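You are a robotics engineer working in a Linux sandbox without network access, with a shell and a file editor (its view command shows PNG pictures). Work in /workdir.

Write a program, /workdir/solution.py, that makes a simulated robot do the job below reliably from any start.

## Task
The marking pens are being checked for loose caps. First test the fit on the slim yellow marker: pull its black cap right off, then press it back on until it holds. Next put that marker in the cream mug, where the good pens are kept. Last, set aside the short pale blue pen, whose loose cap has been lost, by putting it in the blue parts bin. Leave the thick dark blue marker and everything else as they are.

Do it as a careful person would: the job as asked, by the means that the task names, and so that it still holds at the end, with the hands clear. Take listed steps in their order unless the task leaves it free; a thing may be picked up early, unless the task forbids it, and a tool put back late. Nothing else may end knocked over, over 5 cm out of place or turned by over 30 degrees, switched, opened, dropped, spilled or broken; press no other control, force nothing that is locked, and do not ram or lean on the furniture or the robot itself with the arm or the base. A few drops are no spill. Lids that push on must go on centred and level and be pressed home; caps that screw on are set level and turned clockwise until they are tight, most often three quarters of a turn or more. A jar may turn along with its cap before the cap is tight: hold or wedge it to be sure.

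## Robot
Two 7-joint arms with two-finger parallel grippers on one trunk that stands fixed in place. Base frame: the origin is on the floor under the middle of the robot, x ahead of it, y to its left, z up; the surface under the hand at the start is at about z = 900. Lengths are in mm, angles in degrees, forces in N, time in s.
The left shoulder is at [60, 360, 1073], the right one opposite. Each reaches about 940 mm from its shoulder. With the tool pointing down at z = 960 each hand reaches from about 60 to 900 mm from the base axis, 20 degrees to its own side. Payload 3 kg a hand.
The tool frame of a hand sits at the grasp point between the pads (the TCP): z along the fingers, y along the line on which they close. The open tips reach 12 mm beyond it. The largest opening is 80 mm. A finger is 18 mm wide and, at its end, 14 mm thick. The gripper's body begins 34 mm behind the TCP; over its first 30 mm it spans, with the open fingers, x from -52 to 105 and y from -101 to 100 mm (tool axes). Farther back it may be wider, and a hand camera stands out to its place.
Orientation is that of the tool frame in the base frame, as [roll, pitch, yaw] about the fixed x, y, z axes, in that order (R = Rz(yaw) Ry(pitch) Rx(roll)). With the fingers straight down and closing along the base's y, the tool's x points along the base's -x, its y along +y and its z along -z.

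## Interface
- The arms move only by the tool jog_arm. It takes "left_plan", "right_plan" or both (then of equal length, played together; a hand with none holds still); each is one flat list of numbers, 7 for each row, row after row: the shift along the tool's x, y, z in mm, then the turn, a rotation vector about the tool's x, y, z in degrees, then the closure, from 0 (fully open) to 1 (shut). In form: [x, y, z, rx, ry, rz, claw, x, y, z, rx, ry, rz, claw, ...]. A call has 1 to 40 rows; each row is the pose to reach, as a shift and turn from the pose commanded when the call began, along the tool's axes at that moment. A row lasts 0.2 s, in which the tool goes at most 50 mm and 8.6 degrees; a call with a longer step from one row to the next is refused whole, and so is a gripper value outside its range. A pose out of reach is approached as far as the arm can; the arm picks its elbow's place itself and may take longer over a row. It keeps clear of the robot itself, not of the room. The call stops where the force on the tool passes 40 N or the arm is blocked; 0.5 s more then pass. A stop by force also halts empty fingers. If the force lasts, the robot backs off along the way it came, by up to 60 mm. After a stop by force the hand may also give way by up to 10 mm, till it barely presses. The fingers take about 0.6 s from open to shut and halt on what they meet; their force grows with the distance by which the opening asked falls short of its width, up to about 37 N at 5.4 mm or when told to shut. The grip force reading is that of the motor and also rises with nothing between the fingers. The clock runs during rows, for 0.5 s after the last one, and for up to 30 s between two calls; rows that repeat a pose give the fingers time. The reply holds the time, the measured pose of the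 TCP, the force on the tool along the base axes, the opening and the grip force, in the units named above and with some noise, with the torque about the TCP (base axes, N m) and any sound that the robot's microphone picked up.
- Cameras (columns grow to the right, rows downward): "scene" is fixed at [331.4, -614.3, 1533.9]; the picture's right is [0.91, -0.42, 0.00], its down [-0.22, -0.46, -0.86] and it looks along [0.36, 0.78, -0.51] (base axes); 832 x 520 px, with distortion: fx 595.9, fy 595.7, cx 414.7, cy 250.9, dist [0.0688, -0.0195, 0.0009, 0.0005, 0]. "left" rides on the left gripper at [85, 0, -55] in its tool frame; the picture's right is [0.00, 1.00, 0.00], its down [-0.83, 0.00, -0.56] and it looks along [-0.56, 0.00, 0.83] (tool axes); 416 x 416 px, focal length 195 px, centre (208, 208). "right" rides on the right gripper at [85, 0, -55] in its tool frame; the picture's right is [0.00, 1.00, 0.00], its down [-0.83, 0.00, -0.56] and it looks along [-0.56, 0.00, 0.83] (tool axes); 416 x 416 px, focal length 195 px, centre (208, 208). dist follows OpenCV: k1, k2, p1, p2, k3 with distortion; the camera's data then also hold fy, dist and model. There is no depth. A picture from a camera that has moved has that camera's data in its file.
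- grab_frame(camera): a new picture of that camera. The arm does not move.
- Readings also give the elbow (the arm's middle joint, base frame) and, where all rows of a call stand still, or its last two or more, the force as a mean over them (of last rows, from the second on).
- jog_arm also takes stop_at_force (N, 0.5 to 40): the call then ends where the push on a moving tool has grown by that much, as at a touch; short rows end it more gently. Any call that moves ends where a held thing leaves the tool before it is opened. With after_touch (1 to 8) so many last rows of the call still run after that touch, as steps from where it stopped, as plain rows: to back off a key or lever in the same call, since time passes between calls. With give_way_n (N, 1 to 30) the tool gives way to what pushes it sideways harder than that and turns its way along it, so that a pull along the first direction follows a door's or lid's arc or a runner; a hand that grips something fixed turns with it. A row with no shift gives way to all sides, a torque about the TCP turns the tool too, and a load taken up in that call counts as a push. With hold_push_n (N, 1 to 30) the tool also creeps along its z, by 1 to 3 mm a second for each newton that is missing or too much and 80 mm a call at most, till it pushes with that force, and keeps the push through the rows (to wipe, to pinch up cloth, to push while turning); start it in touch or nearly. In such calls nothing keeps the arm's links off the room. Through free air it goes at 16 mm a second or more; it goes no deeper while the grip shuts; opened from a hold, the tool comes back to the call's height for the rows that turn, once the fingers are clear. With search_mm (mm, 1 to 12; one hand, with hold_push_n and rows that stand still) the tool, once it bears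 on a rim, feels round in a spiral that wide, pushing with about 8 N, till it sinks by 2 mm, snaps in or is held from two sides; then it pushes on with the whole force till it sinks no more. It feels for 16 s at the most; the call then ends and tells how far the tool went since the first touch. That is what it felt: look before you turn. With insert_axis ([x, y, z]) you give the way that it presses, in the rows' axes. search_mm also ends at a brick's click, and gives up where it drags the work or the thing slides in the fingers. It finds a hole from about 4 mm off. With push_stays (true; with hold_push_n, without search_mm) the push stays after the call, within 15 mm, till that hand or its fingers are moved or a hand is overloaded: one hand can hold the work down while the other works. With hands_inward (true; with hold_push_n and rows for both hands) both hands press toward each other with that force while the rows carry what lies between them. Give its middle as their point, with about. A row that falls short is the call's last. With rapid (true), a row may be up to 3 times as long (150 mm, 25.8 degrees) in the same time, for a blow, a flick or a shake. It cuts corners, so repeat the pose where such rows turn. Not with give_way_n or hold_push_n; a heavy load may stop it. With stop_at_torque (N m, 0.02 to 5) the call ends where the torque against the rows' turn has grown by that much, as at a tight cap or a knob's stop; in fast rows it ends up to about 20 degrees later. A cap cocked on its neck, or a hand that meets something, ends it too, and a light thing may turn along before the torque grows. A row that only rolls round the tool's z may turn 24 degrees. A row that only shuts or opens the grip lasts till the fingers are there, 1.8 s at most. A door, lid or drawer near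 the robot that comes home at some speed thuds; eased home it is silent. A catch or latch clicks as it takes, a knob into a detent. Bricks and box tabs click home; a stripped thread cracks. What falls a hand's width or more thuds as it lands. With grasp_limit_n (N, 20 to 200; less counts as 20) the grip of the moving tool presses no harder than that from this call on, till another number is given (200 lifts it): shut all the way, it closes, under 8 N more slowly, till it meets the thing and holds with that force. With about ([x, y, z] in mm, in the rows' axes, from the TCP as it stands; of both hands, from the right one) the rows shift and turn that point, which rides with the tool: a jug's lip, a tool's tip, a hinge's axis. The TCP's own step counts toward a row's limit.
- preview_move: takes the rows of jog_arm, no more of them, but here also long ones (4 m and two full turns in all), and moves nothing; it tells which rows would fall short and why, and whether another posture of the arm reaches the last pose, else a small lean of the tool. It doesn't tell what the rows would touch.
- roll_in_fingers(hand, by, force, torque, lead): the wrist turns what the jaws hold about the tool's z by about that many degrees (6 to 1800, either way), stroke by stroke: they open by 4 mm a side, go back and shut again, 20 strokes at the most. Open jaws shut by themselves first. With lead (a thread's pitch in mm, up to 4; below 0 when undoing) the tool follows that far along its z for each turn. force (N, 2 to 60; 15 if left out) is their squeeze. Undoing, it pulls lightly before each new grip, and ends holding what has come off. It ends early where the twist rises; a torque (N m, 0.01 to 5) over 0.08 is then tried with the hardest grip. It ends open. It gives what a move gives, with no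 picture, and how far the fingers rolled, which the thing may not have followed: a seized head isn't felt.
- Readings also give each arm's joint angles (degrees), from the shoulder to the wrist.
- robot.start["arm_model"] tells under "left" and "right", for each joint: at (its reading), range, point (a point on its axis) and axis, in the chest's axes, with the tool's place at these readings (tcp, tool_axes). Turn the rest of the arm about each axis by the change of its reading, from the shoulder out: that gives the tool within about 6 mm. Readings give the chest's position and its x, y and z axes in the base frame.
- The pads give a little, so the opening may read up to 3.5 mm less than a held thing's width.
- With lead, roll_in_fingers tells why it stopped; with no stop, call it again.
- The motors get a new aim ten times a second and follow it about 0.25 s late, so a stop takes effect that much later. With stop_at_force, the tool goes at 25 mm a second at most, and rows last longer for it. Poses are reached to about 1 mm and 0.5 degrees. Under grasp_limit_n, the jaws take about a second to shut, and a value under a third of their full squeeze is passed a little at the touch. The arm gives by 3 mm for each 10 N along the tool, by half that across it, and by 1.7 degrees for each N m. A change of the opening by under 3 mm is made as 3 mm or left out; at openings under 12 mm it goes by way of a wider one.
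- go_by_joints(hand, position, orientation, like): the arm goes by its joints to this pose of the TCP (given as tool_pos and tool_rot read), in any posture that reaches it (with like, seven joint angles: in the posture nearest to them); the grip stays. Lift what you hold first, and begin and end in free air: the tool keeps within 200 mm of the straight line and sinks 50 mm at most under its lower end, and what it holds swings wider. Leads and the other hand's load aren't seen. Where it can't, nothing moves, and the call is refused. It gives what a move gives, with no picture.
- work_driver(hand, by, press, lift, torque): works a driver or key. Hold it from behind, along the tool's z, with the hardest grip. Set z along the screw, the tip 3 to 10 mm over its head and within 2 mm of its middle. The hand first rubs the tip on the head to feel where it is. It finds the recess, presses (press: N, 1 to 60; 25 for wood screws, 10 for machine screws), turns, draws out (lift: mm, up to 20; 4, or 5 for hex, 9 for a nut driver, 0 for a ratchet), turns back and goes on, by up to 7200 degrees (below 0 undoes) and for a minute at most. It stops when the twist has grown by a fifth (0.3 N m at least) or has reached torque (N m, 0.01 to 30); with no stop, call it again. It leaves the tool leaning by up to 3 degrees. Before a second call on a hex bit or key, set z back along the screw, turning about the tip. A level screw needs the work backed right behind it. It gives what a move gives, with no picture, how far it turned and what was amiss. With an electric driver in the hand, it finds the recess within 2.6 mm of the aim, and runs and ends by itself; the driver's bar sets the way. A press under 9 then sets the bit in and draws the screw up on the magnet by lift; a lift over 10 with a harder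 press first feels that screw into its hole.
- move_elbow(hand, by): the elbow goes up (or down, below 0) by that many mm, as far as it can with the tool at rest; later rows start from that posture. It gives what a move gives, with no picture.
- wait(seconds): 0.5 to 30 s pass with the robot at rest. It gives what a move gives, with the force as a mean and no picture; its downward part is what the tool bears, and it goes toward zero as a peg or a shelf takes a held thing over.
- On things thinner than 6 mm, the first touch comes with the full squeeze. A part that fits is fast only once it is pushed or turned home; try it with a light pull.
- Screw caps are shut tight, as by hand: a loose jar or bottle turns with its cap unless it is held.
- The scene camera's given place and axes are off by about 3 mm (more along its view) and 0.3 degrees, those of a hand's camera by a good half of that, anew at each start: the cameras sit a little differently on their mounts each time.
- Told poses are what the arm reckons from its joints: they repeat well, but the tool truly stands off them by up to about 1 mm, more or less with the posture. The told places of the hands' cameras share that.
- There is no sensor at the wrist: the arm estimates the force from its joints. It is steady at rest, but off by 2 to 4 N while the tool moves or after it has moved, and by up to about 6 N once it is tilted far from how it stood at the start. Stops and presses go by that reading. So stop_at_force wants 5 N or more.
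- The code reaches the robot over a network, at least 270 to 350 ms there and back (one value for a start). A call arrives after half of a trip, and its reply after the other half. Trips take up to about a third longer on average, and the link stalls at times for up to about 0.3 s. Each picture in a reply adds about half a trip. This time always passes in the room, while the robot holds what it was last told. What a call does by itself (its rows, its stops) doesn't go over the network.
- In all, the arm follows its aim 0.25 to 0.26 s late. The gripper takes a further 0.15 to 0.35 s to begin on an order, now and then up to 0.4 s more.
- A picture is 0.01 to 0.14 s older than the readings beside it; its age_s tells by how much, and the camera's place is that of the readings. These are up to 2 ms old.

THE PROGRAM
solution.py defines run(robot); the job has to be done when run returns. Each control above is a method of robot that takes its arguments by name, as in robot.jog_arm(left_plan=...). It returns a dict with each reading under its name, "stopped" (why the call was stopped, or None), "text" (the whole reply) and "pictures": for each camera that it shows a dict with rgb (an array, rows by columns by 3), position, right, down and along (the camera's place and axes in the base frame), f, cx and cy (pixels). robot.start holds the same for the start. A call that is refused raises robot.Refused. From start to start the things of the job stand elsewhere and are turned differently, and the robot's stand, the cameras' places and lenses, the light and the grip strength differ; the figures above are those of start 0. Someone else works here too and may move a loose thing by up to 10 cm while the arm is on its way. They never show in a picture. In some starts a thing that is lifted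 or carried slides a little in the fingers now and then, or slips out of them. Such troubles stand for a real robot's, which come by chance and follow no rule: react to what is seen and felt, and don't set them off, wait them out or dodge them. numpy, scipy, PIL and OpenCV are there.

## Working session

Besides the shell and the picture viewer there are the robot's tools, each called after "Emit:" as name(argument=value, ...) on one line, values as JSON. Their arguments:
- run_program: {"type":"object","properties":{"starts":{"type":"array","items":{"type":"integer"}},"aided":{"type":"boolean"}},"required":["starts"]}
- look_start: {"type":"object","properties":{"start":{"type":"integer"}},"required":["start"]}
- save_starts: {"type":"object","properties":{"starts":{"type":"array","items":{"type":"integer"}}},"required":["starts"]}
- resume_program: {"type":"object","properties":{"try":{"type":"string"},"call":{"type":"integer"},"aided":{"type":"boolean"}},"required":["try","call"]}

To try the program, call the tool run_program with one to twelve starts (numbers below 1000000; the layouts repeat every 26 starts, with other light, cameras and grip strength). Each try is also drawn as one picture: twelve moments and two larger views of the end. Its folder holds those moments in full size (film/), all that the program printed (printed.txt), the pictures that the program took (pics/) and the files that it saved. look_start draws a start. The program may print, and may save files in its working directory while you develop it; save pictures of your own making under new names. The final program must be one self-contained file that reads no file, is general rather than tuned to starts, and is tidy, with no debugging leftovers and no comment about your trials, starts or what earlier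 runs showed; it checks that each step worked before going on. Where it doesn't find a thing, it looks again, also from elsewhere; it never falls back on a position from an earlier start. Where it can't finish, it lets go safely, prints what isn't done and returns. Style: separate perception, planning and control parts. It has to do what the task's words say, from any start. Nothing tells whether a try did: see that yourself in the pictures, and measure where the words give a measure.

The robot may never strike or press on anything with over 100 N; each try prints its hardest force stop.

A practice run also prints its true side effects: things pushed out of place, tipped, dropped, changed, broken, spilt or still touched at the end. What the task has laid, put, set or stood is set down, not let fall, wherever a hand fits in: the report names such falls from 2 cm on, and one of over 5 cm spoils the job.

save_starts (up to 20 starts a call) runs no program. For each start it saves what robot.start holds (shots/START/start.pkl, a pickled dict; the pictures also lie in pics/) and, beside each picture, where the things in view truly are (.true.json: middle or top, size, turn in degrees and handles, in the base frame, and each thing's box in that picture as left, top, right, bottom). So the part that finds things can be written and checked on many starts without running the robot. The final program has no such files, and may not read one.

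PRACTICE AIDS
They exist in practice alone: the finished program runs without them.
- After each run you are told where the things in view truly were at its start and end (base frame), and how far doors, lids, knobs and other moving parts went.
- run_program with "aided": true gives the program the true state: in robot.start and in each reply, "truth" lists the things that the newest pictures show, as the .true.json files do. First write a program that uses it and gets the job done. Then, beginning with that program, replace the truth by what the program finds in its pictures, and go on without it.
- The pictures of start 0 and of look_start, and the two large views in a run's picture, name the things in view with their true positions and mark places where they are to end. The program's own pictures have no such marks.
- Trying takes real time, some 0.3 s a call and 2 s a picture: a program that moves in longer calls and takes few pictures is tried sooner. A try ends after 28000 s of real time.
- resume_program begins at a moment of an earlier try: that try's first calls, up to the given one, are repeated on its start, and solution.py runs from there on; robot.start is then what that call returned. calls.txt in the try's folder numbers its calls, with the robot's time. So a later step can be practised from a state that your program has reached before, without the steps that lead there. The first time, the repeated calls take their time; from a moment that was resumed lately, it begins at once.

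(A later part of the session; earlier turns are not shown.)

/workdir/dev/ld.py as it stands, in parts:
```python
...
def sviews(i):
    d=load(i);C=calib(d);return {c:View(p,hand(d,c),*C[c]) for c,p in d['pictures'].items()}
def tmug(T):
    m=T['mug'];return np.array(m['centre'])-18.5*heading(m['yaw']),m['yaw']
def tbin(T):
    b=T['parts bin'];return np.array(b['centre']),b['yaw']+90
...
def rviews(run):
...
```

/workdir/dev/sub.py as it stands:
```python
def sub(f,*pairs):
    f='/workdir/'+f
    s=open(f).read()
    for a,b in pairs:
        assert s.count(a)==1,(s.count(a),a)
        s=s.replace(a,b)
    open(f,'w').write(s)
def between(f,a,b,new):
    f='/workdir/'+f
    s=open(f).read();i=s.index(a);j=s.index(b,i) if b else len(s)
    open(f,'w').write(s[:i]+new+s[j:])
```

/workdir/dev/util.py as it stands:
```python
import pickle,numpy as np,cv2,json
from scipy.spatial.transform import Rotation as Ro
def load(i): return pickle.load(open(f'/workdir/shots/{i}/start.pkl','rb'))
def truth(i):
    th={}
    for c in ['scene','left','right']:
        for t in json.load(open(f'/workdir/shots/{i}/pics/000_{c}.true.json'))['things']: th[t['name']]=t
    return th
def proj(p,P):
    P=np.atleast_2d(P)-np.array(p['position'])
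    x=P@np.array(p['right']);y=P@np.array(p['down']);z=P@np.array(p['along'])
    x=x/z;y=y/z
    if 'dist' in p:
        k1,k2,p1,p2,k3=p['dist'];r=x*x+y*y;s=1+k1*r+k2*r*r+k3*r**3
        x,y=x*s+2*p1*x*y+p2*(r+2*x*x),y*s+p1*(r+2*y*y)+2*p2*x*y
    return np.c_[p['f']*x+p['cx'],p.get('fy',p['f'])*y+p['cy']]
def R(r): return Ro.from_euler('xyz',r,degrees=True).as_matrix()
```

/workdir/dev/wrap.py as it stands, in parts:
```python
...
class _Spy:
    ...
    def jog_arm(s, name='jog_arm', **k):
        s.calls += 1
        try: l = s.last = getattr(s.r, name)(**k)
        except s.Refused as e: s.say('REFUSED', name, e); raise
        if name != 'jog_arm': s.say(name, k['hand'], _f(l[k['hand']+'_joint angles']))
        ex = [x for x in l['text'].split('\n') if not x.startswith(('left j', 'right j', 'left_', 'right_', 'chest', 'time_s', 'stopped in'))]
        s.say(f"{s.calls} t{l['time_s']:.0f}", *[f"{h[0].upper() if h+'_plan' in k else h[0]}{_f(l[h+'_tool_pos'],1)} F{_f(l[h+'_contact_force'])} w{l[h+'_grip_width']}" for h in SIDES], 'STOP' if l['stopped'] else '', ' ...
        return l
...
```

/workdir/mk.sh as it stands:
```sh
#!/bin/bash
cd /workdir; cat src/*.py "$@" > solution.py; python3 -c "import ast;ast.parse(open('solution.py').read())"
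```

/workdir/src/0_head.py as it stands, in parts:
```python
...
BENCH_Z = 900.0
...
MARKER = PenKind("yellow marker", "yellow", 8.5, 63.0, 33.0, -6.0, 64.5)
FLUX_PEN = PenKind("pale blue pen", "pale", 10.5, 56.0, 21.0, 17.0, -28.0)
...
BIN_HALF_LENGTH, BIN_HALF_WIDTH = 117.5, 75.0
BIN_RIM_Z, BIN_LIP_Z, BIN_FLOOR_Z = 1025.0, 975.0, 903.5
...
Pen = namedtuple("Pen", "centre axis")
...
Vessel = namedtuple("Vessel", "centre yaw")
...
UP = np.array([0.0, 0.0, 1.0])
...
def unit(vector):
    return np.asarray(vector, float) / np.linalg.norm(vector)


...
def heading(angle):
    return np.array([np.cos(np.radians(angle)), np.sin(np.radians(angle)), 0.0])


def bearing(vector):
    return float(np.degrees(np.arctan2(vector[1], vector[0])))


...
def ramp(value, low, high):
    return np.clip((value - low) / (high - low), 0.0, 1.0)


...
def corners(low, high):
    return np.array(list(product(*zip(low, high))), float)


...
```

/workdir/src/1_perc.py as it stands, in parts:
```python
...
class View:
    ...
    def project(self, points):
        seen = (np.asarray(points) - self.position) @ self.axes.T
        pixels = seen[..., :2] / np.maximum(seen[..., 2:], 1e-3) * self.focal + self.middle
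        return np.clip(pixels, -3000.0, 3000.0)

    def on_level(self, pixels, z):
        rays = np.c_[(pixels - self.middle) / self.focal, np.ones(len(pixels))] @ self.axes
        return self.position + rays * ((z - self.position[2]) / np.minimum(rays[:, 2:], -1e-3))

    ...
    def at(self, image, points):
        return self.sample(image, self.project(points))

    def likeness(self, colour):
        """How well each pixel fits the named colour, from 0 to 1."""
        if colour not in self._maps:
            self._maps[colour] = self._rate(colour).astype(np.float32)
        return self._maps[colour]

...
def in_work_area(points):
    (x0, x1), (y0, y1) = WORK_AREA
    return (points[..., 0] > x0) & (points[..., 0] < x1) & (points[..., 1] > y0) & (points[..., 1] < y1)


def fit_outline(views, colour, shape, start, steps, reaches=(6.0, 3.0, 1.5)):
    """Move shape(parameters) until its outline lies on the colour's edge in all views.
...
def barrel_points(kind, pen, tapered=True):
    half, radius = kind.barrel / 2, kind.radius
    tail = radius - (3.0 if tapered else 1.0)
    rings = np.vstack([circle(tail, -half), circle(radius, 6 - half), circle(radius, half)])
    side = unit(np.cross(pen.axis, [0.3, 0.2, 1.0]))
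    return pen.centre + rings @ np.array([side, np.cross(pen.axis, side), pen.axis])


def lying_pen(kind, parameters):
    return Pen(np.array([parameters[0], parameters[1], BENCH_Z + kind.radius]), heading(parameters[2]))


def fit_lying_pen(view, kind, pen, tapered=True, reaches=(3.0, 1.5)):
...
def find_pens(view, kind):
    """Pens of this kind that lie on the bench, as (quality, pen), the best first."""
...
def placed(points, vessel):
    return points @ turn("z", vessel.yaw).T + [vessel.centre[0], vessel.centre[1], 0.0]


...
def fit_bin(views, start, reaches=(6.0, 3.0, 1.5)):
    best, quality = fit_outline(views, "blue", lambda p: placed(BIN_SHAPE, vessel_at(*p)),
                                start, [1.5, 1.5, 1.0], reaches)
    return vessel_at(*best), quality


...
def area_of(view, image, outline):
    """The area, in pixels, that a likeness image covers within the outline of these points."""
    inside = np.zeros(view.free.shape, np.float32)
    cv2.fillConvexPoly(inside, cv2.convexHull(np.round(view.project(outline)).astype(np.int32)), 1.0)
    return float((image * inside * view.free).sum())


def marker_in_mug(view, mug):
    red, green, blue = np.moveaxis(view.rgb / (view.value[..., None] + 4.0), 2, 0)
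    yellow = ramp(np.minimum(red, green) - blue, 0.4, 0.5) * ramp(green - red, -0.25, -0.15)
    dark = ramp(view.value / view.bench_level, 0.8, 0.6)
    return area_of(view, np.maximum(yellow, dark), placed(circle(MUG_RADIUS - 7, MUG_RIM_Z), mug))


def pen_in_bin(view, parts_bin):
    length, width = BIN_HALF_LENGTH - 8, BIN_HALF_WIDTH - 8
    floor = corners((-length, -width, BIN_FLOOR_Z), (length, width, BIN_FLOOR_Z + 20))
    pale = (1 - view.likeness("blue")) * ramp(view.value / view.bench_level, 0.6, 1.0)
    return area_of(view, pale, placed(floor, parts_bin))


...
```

View /workdir/dev/z.png

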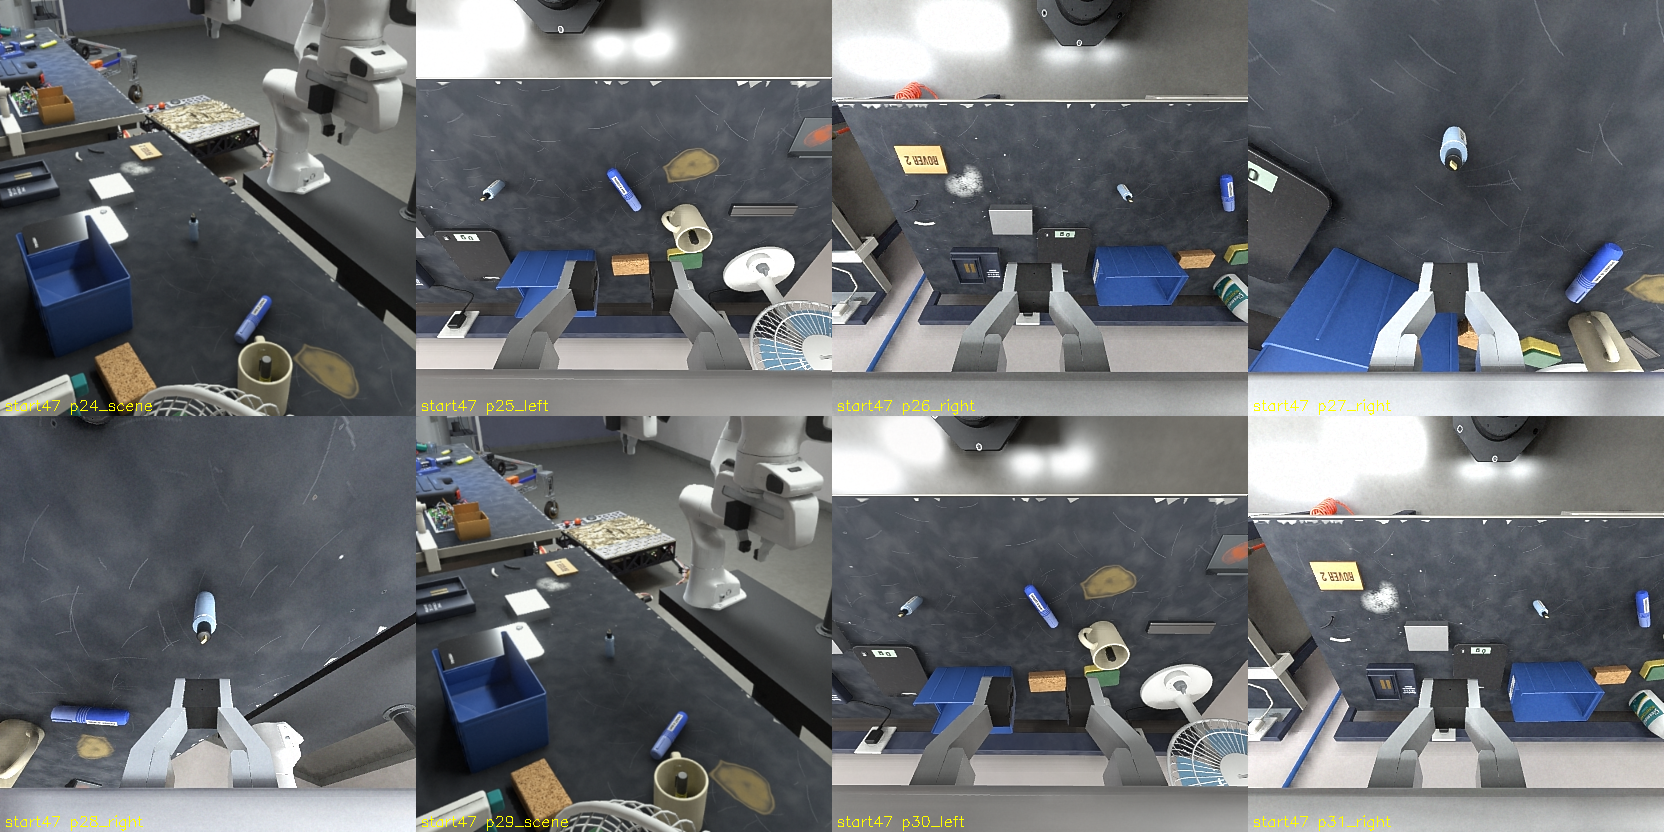

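```bash
cd /workdir && for r in runs/00[789]* runs/010*; do [ -f $r/log.txt ] && grep -B3 -E "w0.0 .*STOP.*thud|thud" $r/log.txt | sed -E 's/ F\[[^]]*\]//g' | cut -c1-140 | sed "s|^|${r:5} |"; done; sed -n '/let_left_have/,$p' runs/010_start43/log.txt | tail -16 | sed -E 's/ F\[[^]]*\]//g'| cut -c1-150; cat runs/010_start43/printed.txt
```

```text
008_start15 134 t329 L[560.9,-21.2,1173.8] w22.6 r[449.9,-300,1189.7] w45.2  
008_start15 135 t338 L[560.3,-20.8,975.3] w22.6 r[449.7,-300.1,1189.8] w45.2 STOP 
008_start15 136 t339 L[559.6,-20.9,975] w22.6 r[449.5,-300.1,1189.9] w45.2 STOP 
008_start15 137 t342 L[560.1,-20.6,974.9] w44.9 r[449.7,-300,1189.8] w45.2  heard: thud
009_start20 = look_at_bin mug [703.4,201] bin [955.4,98.5,-92.8]
009_start20 74 t178 L[951.6,195.7,992.5] w22.4 r[440.3,-209.6,1320.4] w45.2  
009_start20 75 PIC p18_left  pen@l[-0.8,0.2,40.7]t144
009_start20 76 t180 L[951.9,195.6,992.4] w32.7 r[440.4,-209.6,1320.3] w45.2  heard: thud
009_start8 84 t178 l[480,299.8,1259.9] w27.4 R[584,-177.9,912.7] w38.0  
009_start8 85 t180 l[480.1,299.8,1259.9] w27.4 R[584,-178,912.8] w22.4  
009_start8 86 t181 l[480.3,299.8,1259.8] w27.4 R[583.3,-178.3,1034.6] w22.4  
009_start8 87 t186 L[526.6,124.2,1188.1] w27.4 R[550.4,-80.6,1046.6] w0.0 STOP heard: thud
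009_start8 --
009_start8 106 t234 l[480.7,300.2,1259.8] w27.4 R[565.3,-134.9,913.3] w39.1  
009_start8 107 t236 l[480.8,300.1,1259.8] w27.4 R[565.5,-134.9,913.4] w22.4  
009_start8 108 t238 l[481,300.1,1259.7] w27.4 R[565,-135.7,1034.3] w22.4  
009_start8 109 t242 L[530.2,112.8,1184.2] w27.4 R[545.3,-65.1,1047.1] w0.0 STOP heard: thud
010_start39 go_by_joints right [15,-24,5,106,2,97,20]
010_start39 116 t251 l[597.7,29,1124.5] w22.4 r[439.9,-210,1320.2] w44.8  
010_start39 > lower_into_bin
010_start39 117 t253 L[707.3,87.7,1116.8] w0.0 r[439.9,-210,1320.2] w44.8 STOP heard: thud
010_start43 82 t168 l[544.7,-25.4,1124.9] w23.0 r[440.2,-210.1,1319.8] w45.4  
010_start43 > lower_into_bin
010_start43 83 t173 L[752.3,32.3,1100.4] w23.0 r[440.1,-209.9,1319.9] w45.4  
010_start43 84 t175 L[779.3,40.6,1096.5] w0.0 r[440,-210.1,1319.9] w45.4 STOP heard: thud, thud
010_start47 = still_lies_there True
010_start47 10 t24 l[480,300,1259.7] w79.9 R[691.9,59.2,913] w34.6  
010_start47 11 t25 l[480,300,1259.7] w79.9 R[691.9,59.2,913.2] w17.8  
010_start47 12 t27 l[480.1,299.9,1259.6] w79.9 R[691.8,59.4,1033.8] w0.0 STOP heard: thud
010_start47 --
010_start47 74 t173 l[479.9,300.1,1259.9] w27.1 R[619,-170.5,913.1] w44.9  
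010_start47 75 t175 l[479.9,300.1,1259.9] w27.1 R[619,-170.4,913.1] w22.1  
010_start47 76 t176 l[480.1,300,1259.8] w27.1 R[619.3,-170.7,1034.2] w22.1  
010_start47 77 t180 L[584,221.5,1198.7] w27.1 R[638.6,-31.3,1041.9] w0.0 STOP heard: thud
82 t168 l[544.7,-25.4,1124.9] w23.0 r[440.2,-210.1,1319.8] w45.4  
> lower_into_bin
83 t173 L[752.3,32.3,1100.4] w23.0 r[440.1,-209.9,1319.9] w45.4  
84 t175 L[779.3,40.6,1096.5] w0.0 r[440,-210.1,1319.9] w45.4 STOP heard: thud, thud
> clear_hands
85 t176 L[762.9,63.6,1149.7] w0.0 r[439.9,-209.8,1320] w45.4  
go_by_joints left [-10,-24,14,115,6,88,2]
86 t179 l[479.8,300.1,1259.6] w0.0 r[440.1,-209.9,1319.8] w45.4  
87 t184 L[668.1,130.9,1179.4] w0.0 r[440.1,-210.1,1319.9] w45.4  
88 t187 L[762.8,44.7,1140.4] w0.0 r[439.8,-210,1320] w45.4  
89 PIC p17_left 
= look_at_bin mug [500.1,331.1] bin [819.8,20.3,-29.6]
= pen_in_bin 607.508544921875
> clear_hands
go_by_joints left [-12,-24,15,115,6,89,2]
90 t193 l[479.7,300.3,1260] w0.0 r[439.9,-210.1,1319.9] w45.4  
Setback: a move was stopped (stopped in row 4 (right hand): the held thing left the tool; the commanded pose is now the measured one).
Setback: a move was stopped (stopped in row 3 (left hand): the held thing left the tool; the commanded pose is now the measured one).
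The job is done.
time 192.7 pics 17
```

```bash
cd /workdir && cat > dev/t9.py <<'E'
from ld import *
import os
for r in sorted(glob.glob('/workdir/runs/0*')):
    r=r.split('/')[-1]
    if r<'009' or r=='010_start47': continue
    V=rviews(r)
    v=V[-1]
    c,y=tbin(v.T);b=Vessel(np.array([c[0],c[1],900.]),y)
    b,_=fit_bin([v],(*c[:2],y))
    length, width = BIN_HALF_LENGTH - 8, BIN_HALF_WIDTH - 8
    floor = placed(corners((-length, -width, BIN_FLOOR_Z), (length, width, BIN_FLOOR_Z + 20)),b)
    red=np.log(v.rgb[...,0]+10)
    top=cv2.morphologyEx(red,cv2.MORPH_TOPHAT,np.ones((27,27),np.uint8))
    out=[area_of(v,ramp(top,a,a+.2),floor) for a in (.2,.3,.4,.5,.6)]
    m,my=tmug(V[0].T)
    print(r,v.name,round(pen_in_bin(v,b)),np.round(out),'| empty mug',round(marker_in_mug(V[0],Vessel(m,my))))
E
cd dev && python3 t9.py
```

```text
009_start15 p19_left 14 [180. 101.  40.  10.   2.] | empty mug 34
009_start20 p19_left 7 [303. 171.  92.  37.  10.] | empty mug 17
009_start7 p19_left 322 [950. 568. 345. 236. 177.] | empty mug 30
009_start8 p39_left 126 [593. 368. 246. 161.  85.] | empty mug 40
010_start27 p16_left 1077 [1902. 1086.  781.  680.  615.] | empty mug 23
010_start28 p16_left 751 [826. 621. 561. 524. 487.] | empty mug 8
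010_start35 p16_left 709 [931. 591. 500. 447. 414.] | empty mug 30
010_start36 p19_left 757 [1297.  866.  650.  572.  529.] | empty mug 9
010_start39 p26_left 276 [695. 238.  83.  16.   0.] | empty mug 10
010_start43 p17_left 608 [813. 625. 562. 531. 504.] | empty mug 15
010_start46 p19_left 860 [816. 651. 564. 509. 473.] | empty mug 24
```

```bash
cd /workdir && sed -n 80,86p runs/010_start43/calls.txt | cut -c1-160; cat > solution.py <<'E'
def run(robot):
    robot.jog_arm(left_plan=[0,0,0,0,0,0,0.5]*4)
    r = robot.jog_arm(left_plan=[0,0,-30,0,0,0,0.5, 0,0,-60,0,0,0,0.5])
    print(r["left_tool_pos"])
E
```

```text
80 162.8 s jog_arm
81 164.2 s jog_arm
82 168.1 s go_by_joints
83 173.3 s jog_arm
84 175.0 s jog_arm
85 176.3 s jog_arm
86 178.9 s go_by_joints
```

Emit:
resume_program(try="010_start43", call=83, aided=true)

```text
start 43: the program ran to its end; ended at 177 s after 2 calls; force stops 0; side effects: glue stick was dropped, not set down; flux pen was let fall 16 cm into its place; picture: runs/011_start43/film.png
truly, at the start (base frame, mm): bullet marker middle [610.0, -32.0, 908.0], turned -90.0 degrees; mug middle [482.0, 322.0, 947.0], turned -159.0 degrees; flux pen middle [532.0, -179.0, 910.0], turned -67.0 degrees; parts bin middle [818.0, 19.0, 962.0], turned -120.0 degrees; kitchen scale tare button middle [664.0, -285.0, 919.0], slid to -0.0 (shut 0.0, open 2.0); paint marker cap middle [555.0, 223.0, 912.0], turned -136.0 degrees; paint marker middle [517.0, 199.0, 912.0], turned -91.0 degrees; bullet marker cap middle [642.0, -17.0, 908.0], turned -134.0 degrees; aluminium block middle [610.0, -390.0, 915.0], turned -90.0 degrees; kitchen scale middle [750.0, -230.0, 909.0], turned -90.0 degrees; spray bottle trigger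 middle [883.0, 410.0, 1125.0], turned to -0.0 degrees (shut 0.0, open 20.0)
truly, at the end (base frame, mm): bullet marker middle [500.0, 331.0, 951.0], turned 75.0 degrees; mug middle [482.0, 322.0, 947.0], turned -159.0 degrees; flux pen middle [883.0, -48.0, 914.0], turned 132.0 degrees; parts bin middle [818.0, 19.0, 962.0], turned -120.0 degrees; sanding block middle [780.0, 220.0, 915.0], turned -85.0 degrees; paint marker cap middle [555.0, 223.0, 912.0], turned -136.0 degrees; paint marker middle [517.0, 199.0, 912.0], turned -91.0 degrees; kitchen scale middle [750.0, -230.0, 909.0], turned -90.0 degrees; spray bottle trigger middle [883.0, 410.0, 1125.0], turned to -0.0 degrees (shut 0.0, open 20.0); bullet marker cap middle [500.0, 331.0, 986.0], turned 75.0 degrees; sponge middle [750.0, 380.0, 916.0]; kitchen scale tare button middle [664.0, -285.0, 919.0], slid to -0.0 (shut 0.0, open 2.0); spray bottle middle [920.0, 410.0, 1035.0], turned 0.0 degrees
truly, parts that move: kitchen scale tare button slides from 0 (shut) to 2 (open) mm: -0 at the start, -0 to -0 on the way, -0 at the end; spray bottle trigger turns from 0 (shut) to 20 (open) degrees: -0 at the start, -0 to -0 on the way, -0 at the end; desk fan vanes turns from 0 (shut) to 180 (open) degrees: 0 at the start, 0 to 0 on the way, 0 at the end; desk fan speed dial turns from 0 (shut) to 120 (open) degrees: 0 at the start, 0 to 0 on the way, 0 at the end
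[737.3, 57.8, 1152.9]
```

```bash
cd /workdir && ./mk.sh && cat > dev/t10.py <<'E'
from ld import *
def standing_pen(kind, p): return Pen(np.array([p[0], p[1], BENCH_Z + kind.barrel / 2]), UP)
def fit_standing(view, kind, pen):
    toward = np.sign((view.position - pen.centre) @ pen.axis)
    foot = pen.centre + toward * (kind.barrel / 2 - kind.radius) * pen.axis
    pixel = np.linalg.norm(pen.centre - view.position) / view.focal[0]
    best, q = fit_outline([view], kind.colour, lambda p: barrel_points(kind, standing_pen(kind, p)), foot[:2], [0.6*pixel]*2, (6.,3.,1.5))
    return standing_pen(kind,best), q
for r in sys.argv[1:]:
    out=[]
    for v in rviews(r):
        n=int(v.name[1:].split('_')[0])
        if n>45: continue
        for kind in (MARKER,FLUX_PEN):
            for q,p in find_pens(v,kind):
                s,qs=fit_standing(v,kind,p)
                ql=fit_lying_pen(v,kind,p,reaches=(1.5,))[1]
                out.append(f'{v.name[1:6]} {kind.colour[0]} d{np.linalg.norm(p.centre-v.position):.0f} L{ql:.2f} S{qs:.2f}'+(f' {s.centre[:2].round()}' if qs>ql-.1 else ''))
    print(r,' | '.join(out))
E
cd dev && python3 t10.py 010_start47 010_start39 009_start8 010_start36
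```

```text
010_start47 02_ri y d204 L0.90 S0.61 | 03_ri y d137 L0.92 S0.33 | 04_ri y d209 L0.86 S0.67 | 05_ri y d135 L0.93 S0.31 | 12_le p d449 L0.83 S0.22 | 13_ri p d205 L0.86 S0.50 | 15_ri p d244 L0.76 S0.30 | 16_ri p d203 L0.88 S0.42 | 18_sc p d1139 L0.76 S0.20 | 19_le p d550 L0.95 S0.25 | 20_ri p d585 L0.99 S0.32 | 21_ri p d203 L0.81 S0.53 | 22_ri p d142 L0.73 S0.25 | 25_le p d555 L0.43 S0.44 [608.  11.] | 26_ri p d585 L0.68 S0.75 [606.  12.] | 30_le p d556 L0.44 S0.45 [607.  13.] | 31_ri p d583 L0.67 S0.76 [605.  12.] | 35_le p d554 L0.44 S0.45 [608.  11.] | 36_ri p d583 L0.67 S0.74 [606.  12.] | 38_ri p d224 L0.37 S0.67 [606.  10.] | 40_le p d556 L0.43 S0.44 [608.  11.] | 41_ri p d583 L0.68 S0.75 [606.  12.] | 43_ri p d224 L0.38 S0.64 [606.  10.] | 45_le p d554 L0.42 S0.44 [607.  13.]
010_start39 01_le y d423 L0.60 S0.18 | 02_ri y d204 L0.91 S0.58 | 03_ri y d137 L0.93 S0.29 | 04_sc y d1126 L0.68 S0.22 | 04_sc p d1174 L0.80 S0.23 | 04_sc p d1352 L0.40 S0.06 | 05_le y d553 L0.70 S0.24 | 05_le p d624 L0.94 S0.30 | 06_ri y d536 L0.55 S0.41 | 06_ri y d908 L0.56 S0.29 | 06_ri p d520 L0.99 S0.75 | 06_ri p d756 L0.56 S0.27 | 07_ri y d203 L0.89 S0.53 | 07_ri p d234 L0.54 S0.17 | 08_ri y d137 L0.92 S0.31 | 08_ri p d181 L0.38 S0.02 | 15_le p d931 L0.37 S0.20 | 17_le p d641 L0.35 S0.13 | 18_ri p d207 L0.85 S0.51 | 19_ri p d101 L0.73 S0.20 | 20_ri p d191 L0.89 S0.39 | 21_ri p d205 L0.99 S0.61 | 22_ri p d207 L0.87 S0.48 | 23_ri p d144 L0.61 S0.25
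009_start8 02_ri y d200 L0.82 S0.57 | 03_ri y d134 L0.87 S0.31 | 05_le y d395 L0.93 S0.23 | 05_le p d455 L0.86 S0.20 | 06_sc y d938 L0.87 S0.54 | 06_sc p d905 L0.97 S0.29 | 07_le y d624 L0.84 S0.75 [606. -85.] | 08_ri y d542 L0.79 S0.27 | 08_ri p d511 L0.95 S0.64 | 08_ri p d775 L0.60 S0.28 | 09_ri y d200 L0.78 S0.61 | 09_ri p d231 L0.84 S0.20 | 10_ri y d135 L0.87 S0.30 | 12_le p d454 L0.79 S0.19 | 20_ri p d205 L0.88 S0.51 | 21_ri p d142 L0.57 S0.23 | 22_le p d465 L0.62 S0.15 | 23_sc p d936 L0.92 S0.25 | 24_le p d610 L0.93 S0.32 | 26_ri p d205 L0.85 S0.51 | 27_ri p d143 L0.66 S0.26 | 29_sc p d954 L0.92 S0.30 | 31_ri p d501 L0.93 S0.37 | 31_ri p d775 L0.58 S0.28 | 32_ri p d204 L0.79 S0.58 | 33_ri p d141 L0.63 S0.24
010_start36 01_le y d366 L0.72 S0.22 | 02_ri y d204 L0.92 S0.40 | 02_ri y d551 L0.43 S0.14 | 03_ri y d140 L0.94 S0.28 | 08_le p d439 L0.94 S0.27 | 09_le p d437 L0.94 S0.22 | 10_le p d455 L0.43 S0.35 [584. -79.] | 11_ri p d207 L0.85 S0.49 | 12_ri p d189 L0.35 S0.16 | 13_ri p d228 L0.76 S0.42 | 14_ri p d208 L0.87 S0.51 | 14_ri p d318 L0.53 S0.25 | 15_ri p d146 L0.61 S0.23 | 18_le p d403 L0.51 S0.37
```

```bash
cd /workdir && python3 - <<'E'
import sys;sys.path.insert(0,'dev')
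from sub import *
between('src/1_perc.py','def lying_pen(','def still_lies_there','''def lying_pen(kind, parameters):
    return Pen(np.array([parameters[0], parameters[1], BENCH_Z + kind.radius]), heading(parameters[2]))


def standing_pen(kind, parameters):
    return Pen(np.array([parameters[0], parameters[1], BENCH_Z + kind.barrel / 2]), UP)


def is_standing(pen):
    return pen.axis[2] > 0.5


def fit_lying_pen(view, kind, pen, tapered=True, reaches=(3.0, 1.5)):
    pixel = np.linalg.norm(pen.centre - view.position) / view.focal[0]
    best, quality = fit_outline([view], kind.colour,
                                lambda p: barrel_points(kind, lying_pen(kind, p), tapered),
                                [pen.centre[0], pen.centre[1], bearing(pen.axis)],
                                [0.6 * pixel, 0.6 * pixel, 1.2 * pixel], reaches)
    return lying_pen(kind, best), quality


def fit_standing_pen(view, kind, foot):
    pixel = np.linalg.norm(foot - view.position) / view.focal[0]
    best, quality = fit_outline([view], kind.colour,
                                lambda p: barrel_points(kind, standing_pen(kind, p)),
                                foot[:2], [0.6 * pixel] * 2, (3.0, 1.5))
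    return standing_pen(kind, best), quality


def crosswise(view, pen):
    return unit(np.cross(pen.axis, pen.centre - view.position)) if is_standing(pen) \\
        else np.cross(UP, pen.axis)


def head_evidence(view, kind, pen):
    """How much the strip ahead of the barrel, where the cap or nib is, differs from the bench."""
    across = crosswise(view, pen)
    stations = pen.centre + np.outer(kind.barrel / 2 + np.linspace(4, kind.head - 2, 14), pen.axis)
    strip = stations[:, None] + np.outer(np.linspace(-0.45, 0.45, 5) * kind.radius, across)
    beside = stations[:, None] + np.outer([-22, -18, -15, 15, 18, 22], across)
    bench = np.median(view.at(view.value, beside)) + 5.0
    difference = np.log((view.at(view.value, strip) + 5.0) / bench)
    return float((np.minimum(np.abs(difference), 0.7) * view.at(view.free, strip)).mean())


def colour_match(view, kind, pen):
    """From 0 to 1; low for look-alikes such as a sponge's side, a display, a label or a lilac cap."""
    grid = np.array(list(product(np.linspace(-1, 1, 15), np.linspace(-1, 1, 7))))
    axes = np.array([pen.axis, crosswise(view, pen)])
    around = pen.centre + (grid * [0.5 * kind.barrel + 14, kind.radius + 10]) @ axes
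    if kind.colour == "yellow":
        return float(ramp(view.at(view.likeness("green"), around).mean(), 0.1, 0.03))
    body = pen.centre + (grid * [0.45 * kind.barrel, 0.7 * kind.radius]) @ axes
    red, green, blue = view.at(view.rgb, body).mean(axis=0)
    bluish = (2 * blue - red - green) / blue
    tip = pen.centre + np.outer(kind.barrel / 2 + np.linspace(0.55, 1.1, 8) * kind.head, pen.axis)
    tip_colours = view.at(view.rgb, tip)
    brass = (tip_colours[:, 0] - tip_colours[:, 2]).max() / view.bench_level
    return float(max(ramp(bluish, -0.05, 0.05), ramp(brass, 0.15, 0.4) * ramp(bluish, -0.14, -0.08))
                 * ramp(bluish, 0.45, 0.3) * ramp(view.at(view.likeness("blue"), around).mean(), 0.14, 0.06))


def read_as_lying(view, kind, guess):
    pen, _ = fit_lying_pen(view, kind, guess, tapered=False)
    reverse = Pen(pen.centre, -pen.axis)
    if head_evidence(view, kind, reverse) > head_evidence(view, kind, pen):
        pen = reverse
    return fit_lying_pen(view, kind, pen, reaches=(1.5,))


def read_as_standing(view, kind, outline):
    nearest = outline[np.linalg.norm(outline - view.position, axis=1).argmin()]
    foot = nearest + kind.radius * heading(bearing(nearest - view.position))
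    return fit_standing_pen(view, kind, foot)


def find_pens(view, kind):
    """Pens of this kind that lie or stand on the bench, as (quality, pen), the best first."""
    mask = ((view.likeness(kind.colour) > 0.5) & (view.free > 0.5)).astype(np.uint8)
    mask = cv2.morphologyEx(mask, cv2.MORPH_CLOSE, np.ones((5, 5), np.uint8))
    found = []
    for contour in cv2.findContours(mask, cv2.RETR_EXTERNAL, cv2.CHAIN_APPROX_NONE)[0]:
        outline = view.on_level(contour[:, 0].astype(float), BENCH_Z + kind.radius)
        middle, size, angle = cv2.minAreaRect(outline[:, :2].astype(np.float32))
        length, width = max(size) / kind.barrel, min(size) / kind.radius
        if len(contour) < 14 or not (in_work_area(np.array(middle)) and 0.4 < length < 2.6
                                     and 0.8 < width < 3.8):
            continue
        fits = [read_as_standing(view, kind, outline)]
        if 0.7 < length < 1.6:
            guess = lying_pen(kind, [*middle, angle if size[0] > size[1] else angle + 90])
            fits.append(read_as_lying(view, kind, guess))
        pen, quality = max(fits, key=lambda fit: fit[1])
        quality *= colour_match(view, kind, pen)
        if quality > (0.5 if is_standing(pen) else 0.35):
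            found.append((quality, pen))
    return sorted(found, key=lambda item: -item[0])


''')
E
cat > dev/t11.py <<'E'
from ld import *
from multiprocessing import Pool
import os
M0={i:np.array(truth(i)['bullet marker']['centre']) for i in range(26)}
def job(r):
    out=[]
    if isinstance(r,int):
        V=[]
        for c,v in sviews(r).items(): v.T=truth(r);v.name=c;V.append(v)
        i=r
    else: V=[v for v in rviews(r) if int(v.name[1:].split('_')[0])<46];i=int(r.split('start')[1])
    for v in V:
        for kind in (MARKER,FLUX_PEN):
            t=np.array(v.T['bullet marker' if kind is MARKER else 'flux pen']['centre'])
            for q,p in find_pens(v,kind):
                bad=np.linalg.norm((p.centre-t)[:2])>30
                if bad or is_standing(p):
                    u=v.project(p.centre).astype(int)
                    im=np.pad(np.clip(v.rgb,0,255).astype(np.uint8),((40,40),(40,40),(0,0)))[u[1]:u[1]+80,u[0]:u[0]+80,::-1]
                    out.append((f"{r} {v.name} {kind.colour[0]} {'S' if is_standing(p) else 'L'}{q:.2f} {'BAD' if bad else 'ok'} {(p.centre-M0[i%26])[:2].round()}",bad,im,kind.colour[0]+('S' if is_standing(p) else 'L')+f'{q:.2f}'))
    return out
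R=list(range(26))+[os.path.basename(r) for r in sorted(glob.glob('/workdir/runs/0*')) if glob.glob(r+'/p*.pkl') and os.path.basename(r)>=sys.argv[1]]
with Pool(os.cpu_count()) as P: O=sum(P.map(job,R),[])
print(len(O),sum(o[1] for o in O))
print(' | '.join(o[0] for o in O if not o[1])[:1500])
B=[o for o in O if o[1]]
import collections
print(collections.Counter((o[3][:2],*(np.round(np.array(o[0].split('[')[1][:-1].split(),float)/40)*40).astype(int).tolist()) for o in B).most_common(40))
ims=[]
B.sort(key=lambda o:-float(o[3][2:]))
for o in B[:72]:
    if o[2].shape!=(80,80,3): continue
    im=cv2.resize(o[2],(128,128));cv2.putText(im,o[3],(2,12),0,.45,(0,255,255));ims.append(im)
while len(ims)%12: ims.append(ims[0]*0)
cv2.imwrite('/workdir/dev/z.png',np.vstack([np.hstack(ims[i:i+12]) for i in range(0,len(ims),12)]))
E
cd dev; nproc; time python3 t11.py 009
```

```text
2
39 30
010_start47 p26_right p S0.76 ok [-104.  -56.] | 010_start47 p27_right p S0.73 ok [-104.  -57.] | 010_start47 p28_right p S0.66 ok [-105.  -58.] | 010_start47 p31_right p S0.75 ok [-105.  -56.] | 010_start47 p33_right p S0.64 ok [-105.  -58.] | 010_start47 p36_right p S0.74 ok [-104.  -56.] | 010_start47 p38_right p S0.67 ok [-104.  -58.] | 010_start47 p41_right p S0.74 ok [-104.  -56.] | 010_start47 p43_right p S0.63 ok [-104.  -58.]
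[(('pL', 240, -440), 10), (('yL', 120, 440), 3), (('pS', -40, 280), 2), (('pL', 160, -440), 2), (('pL', 40, -360), 2), (('pL', 160, -480), 2), (('yL', 120, 360), 1), (('pL', 280, -480), 1), (('pL', 240, -480), 1), (('yL', -40, -400), 1), (('yL', 160, 360), 1), (('pL', -40, -360), 1), (('pL', 40, -160), 1), (('pL', 240, -520), 1), (('pL', 400, 480), 1)]<string>:333: RuntimeWarning: invalid value encountered in scalar divide

real	1m15.794s
user	1m44.491s
sys	0m13.714s
```

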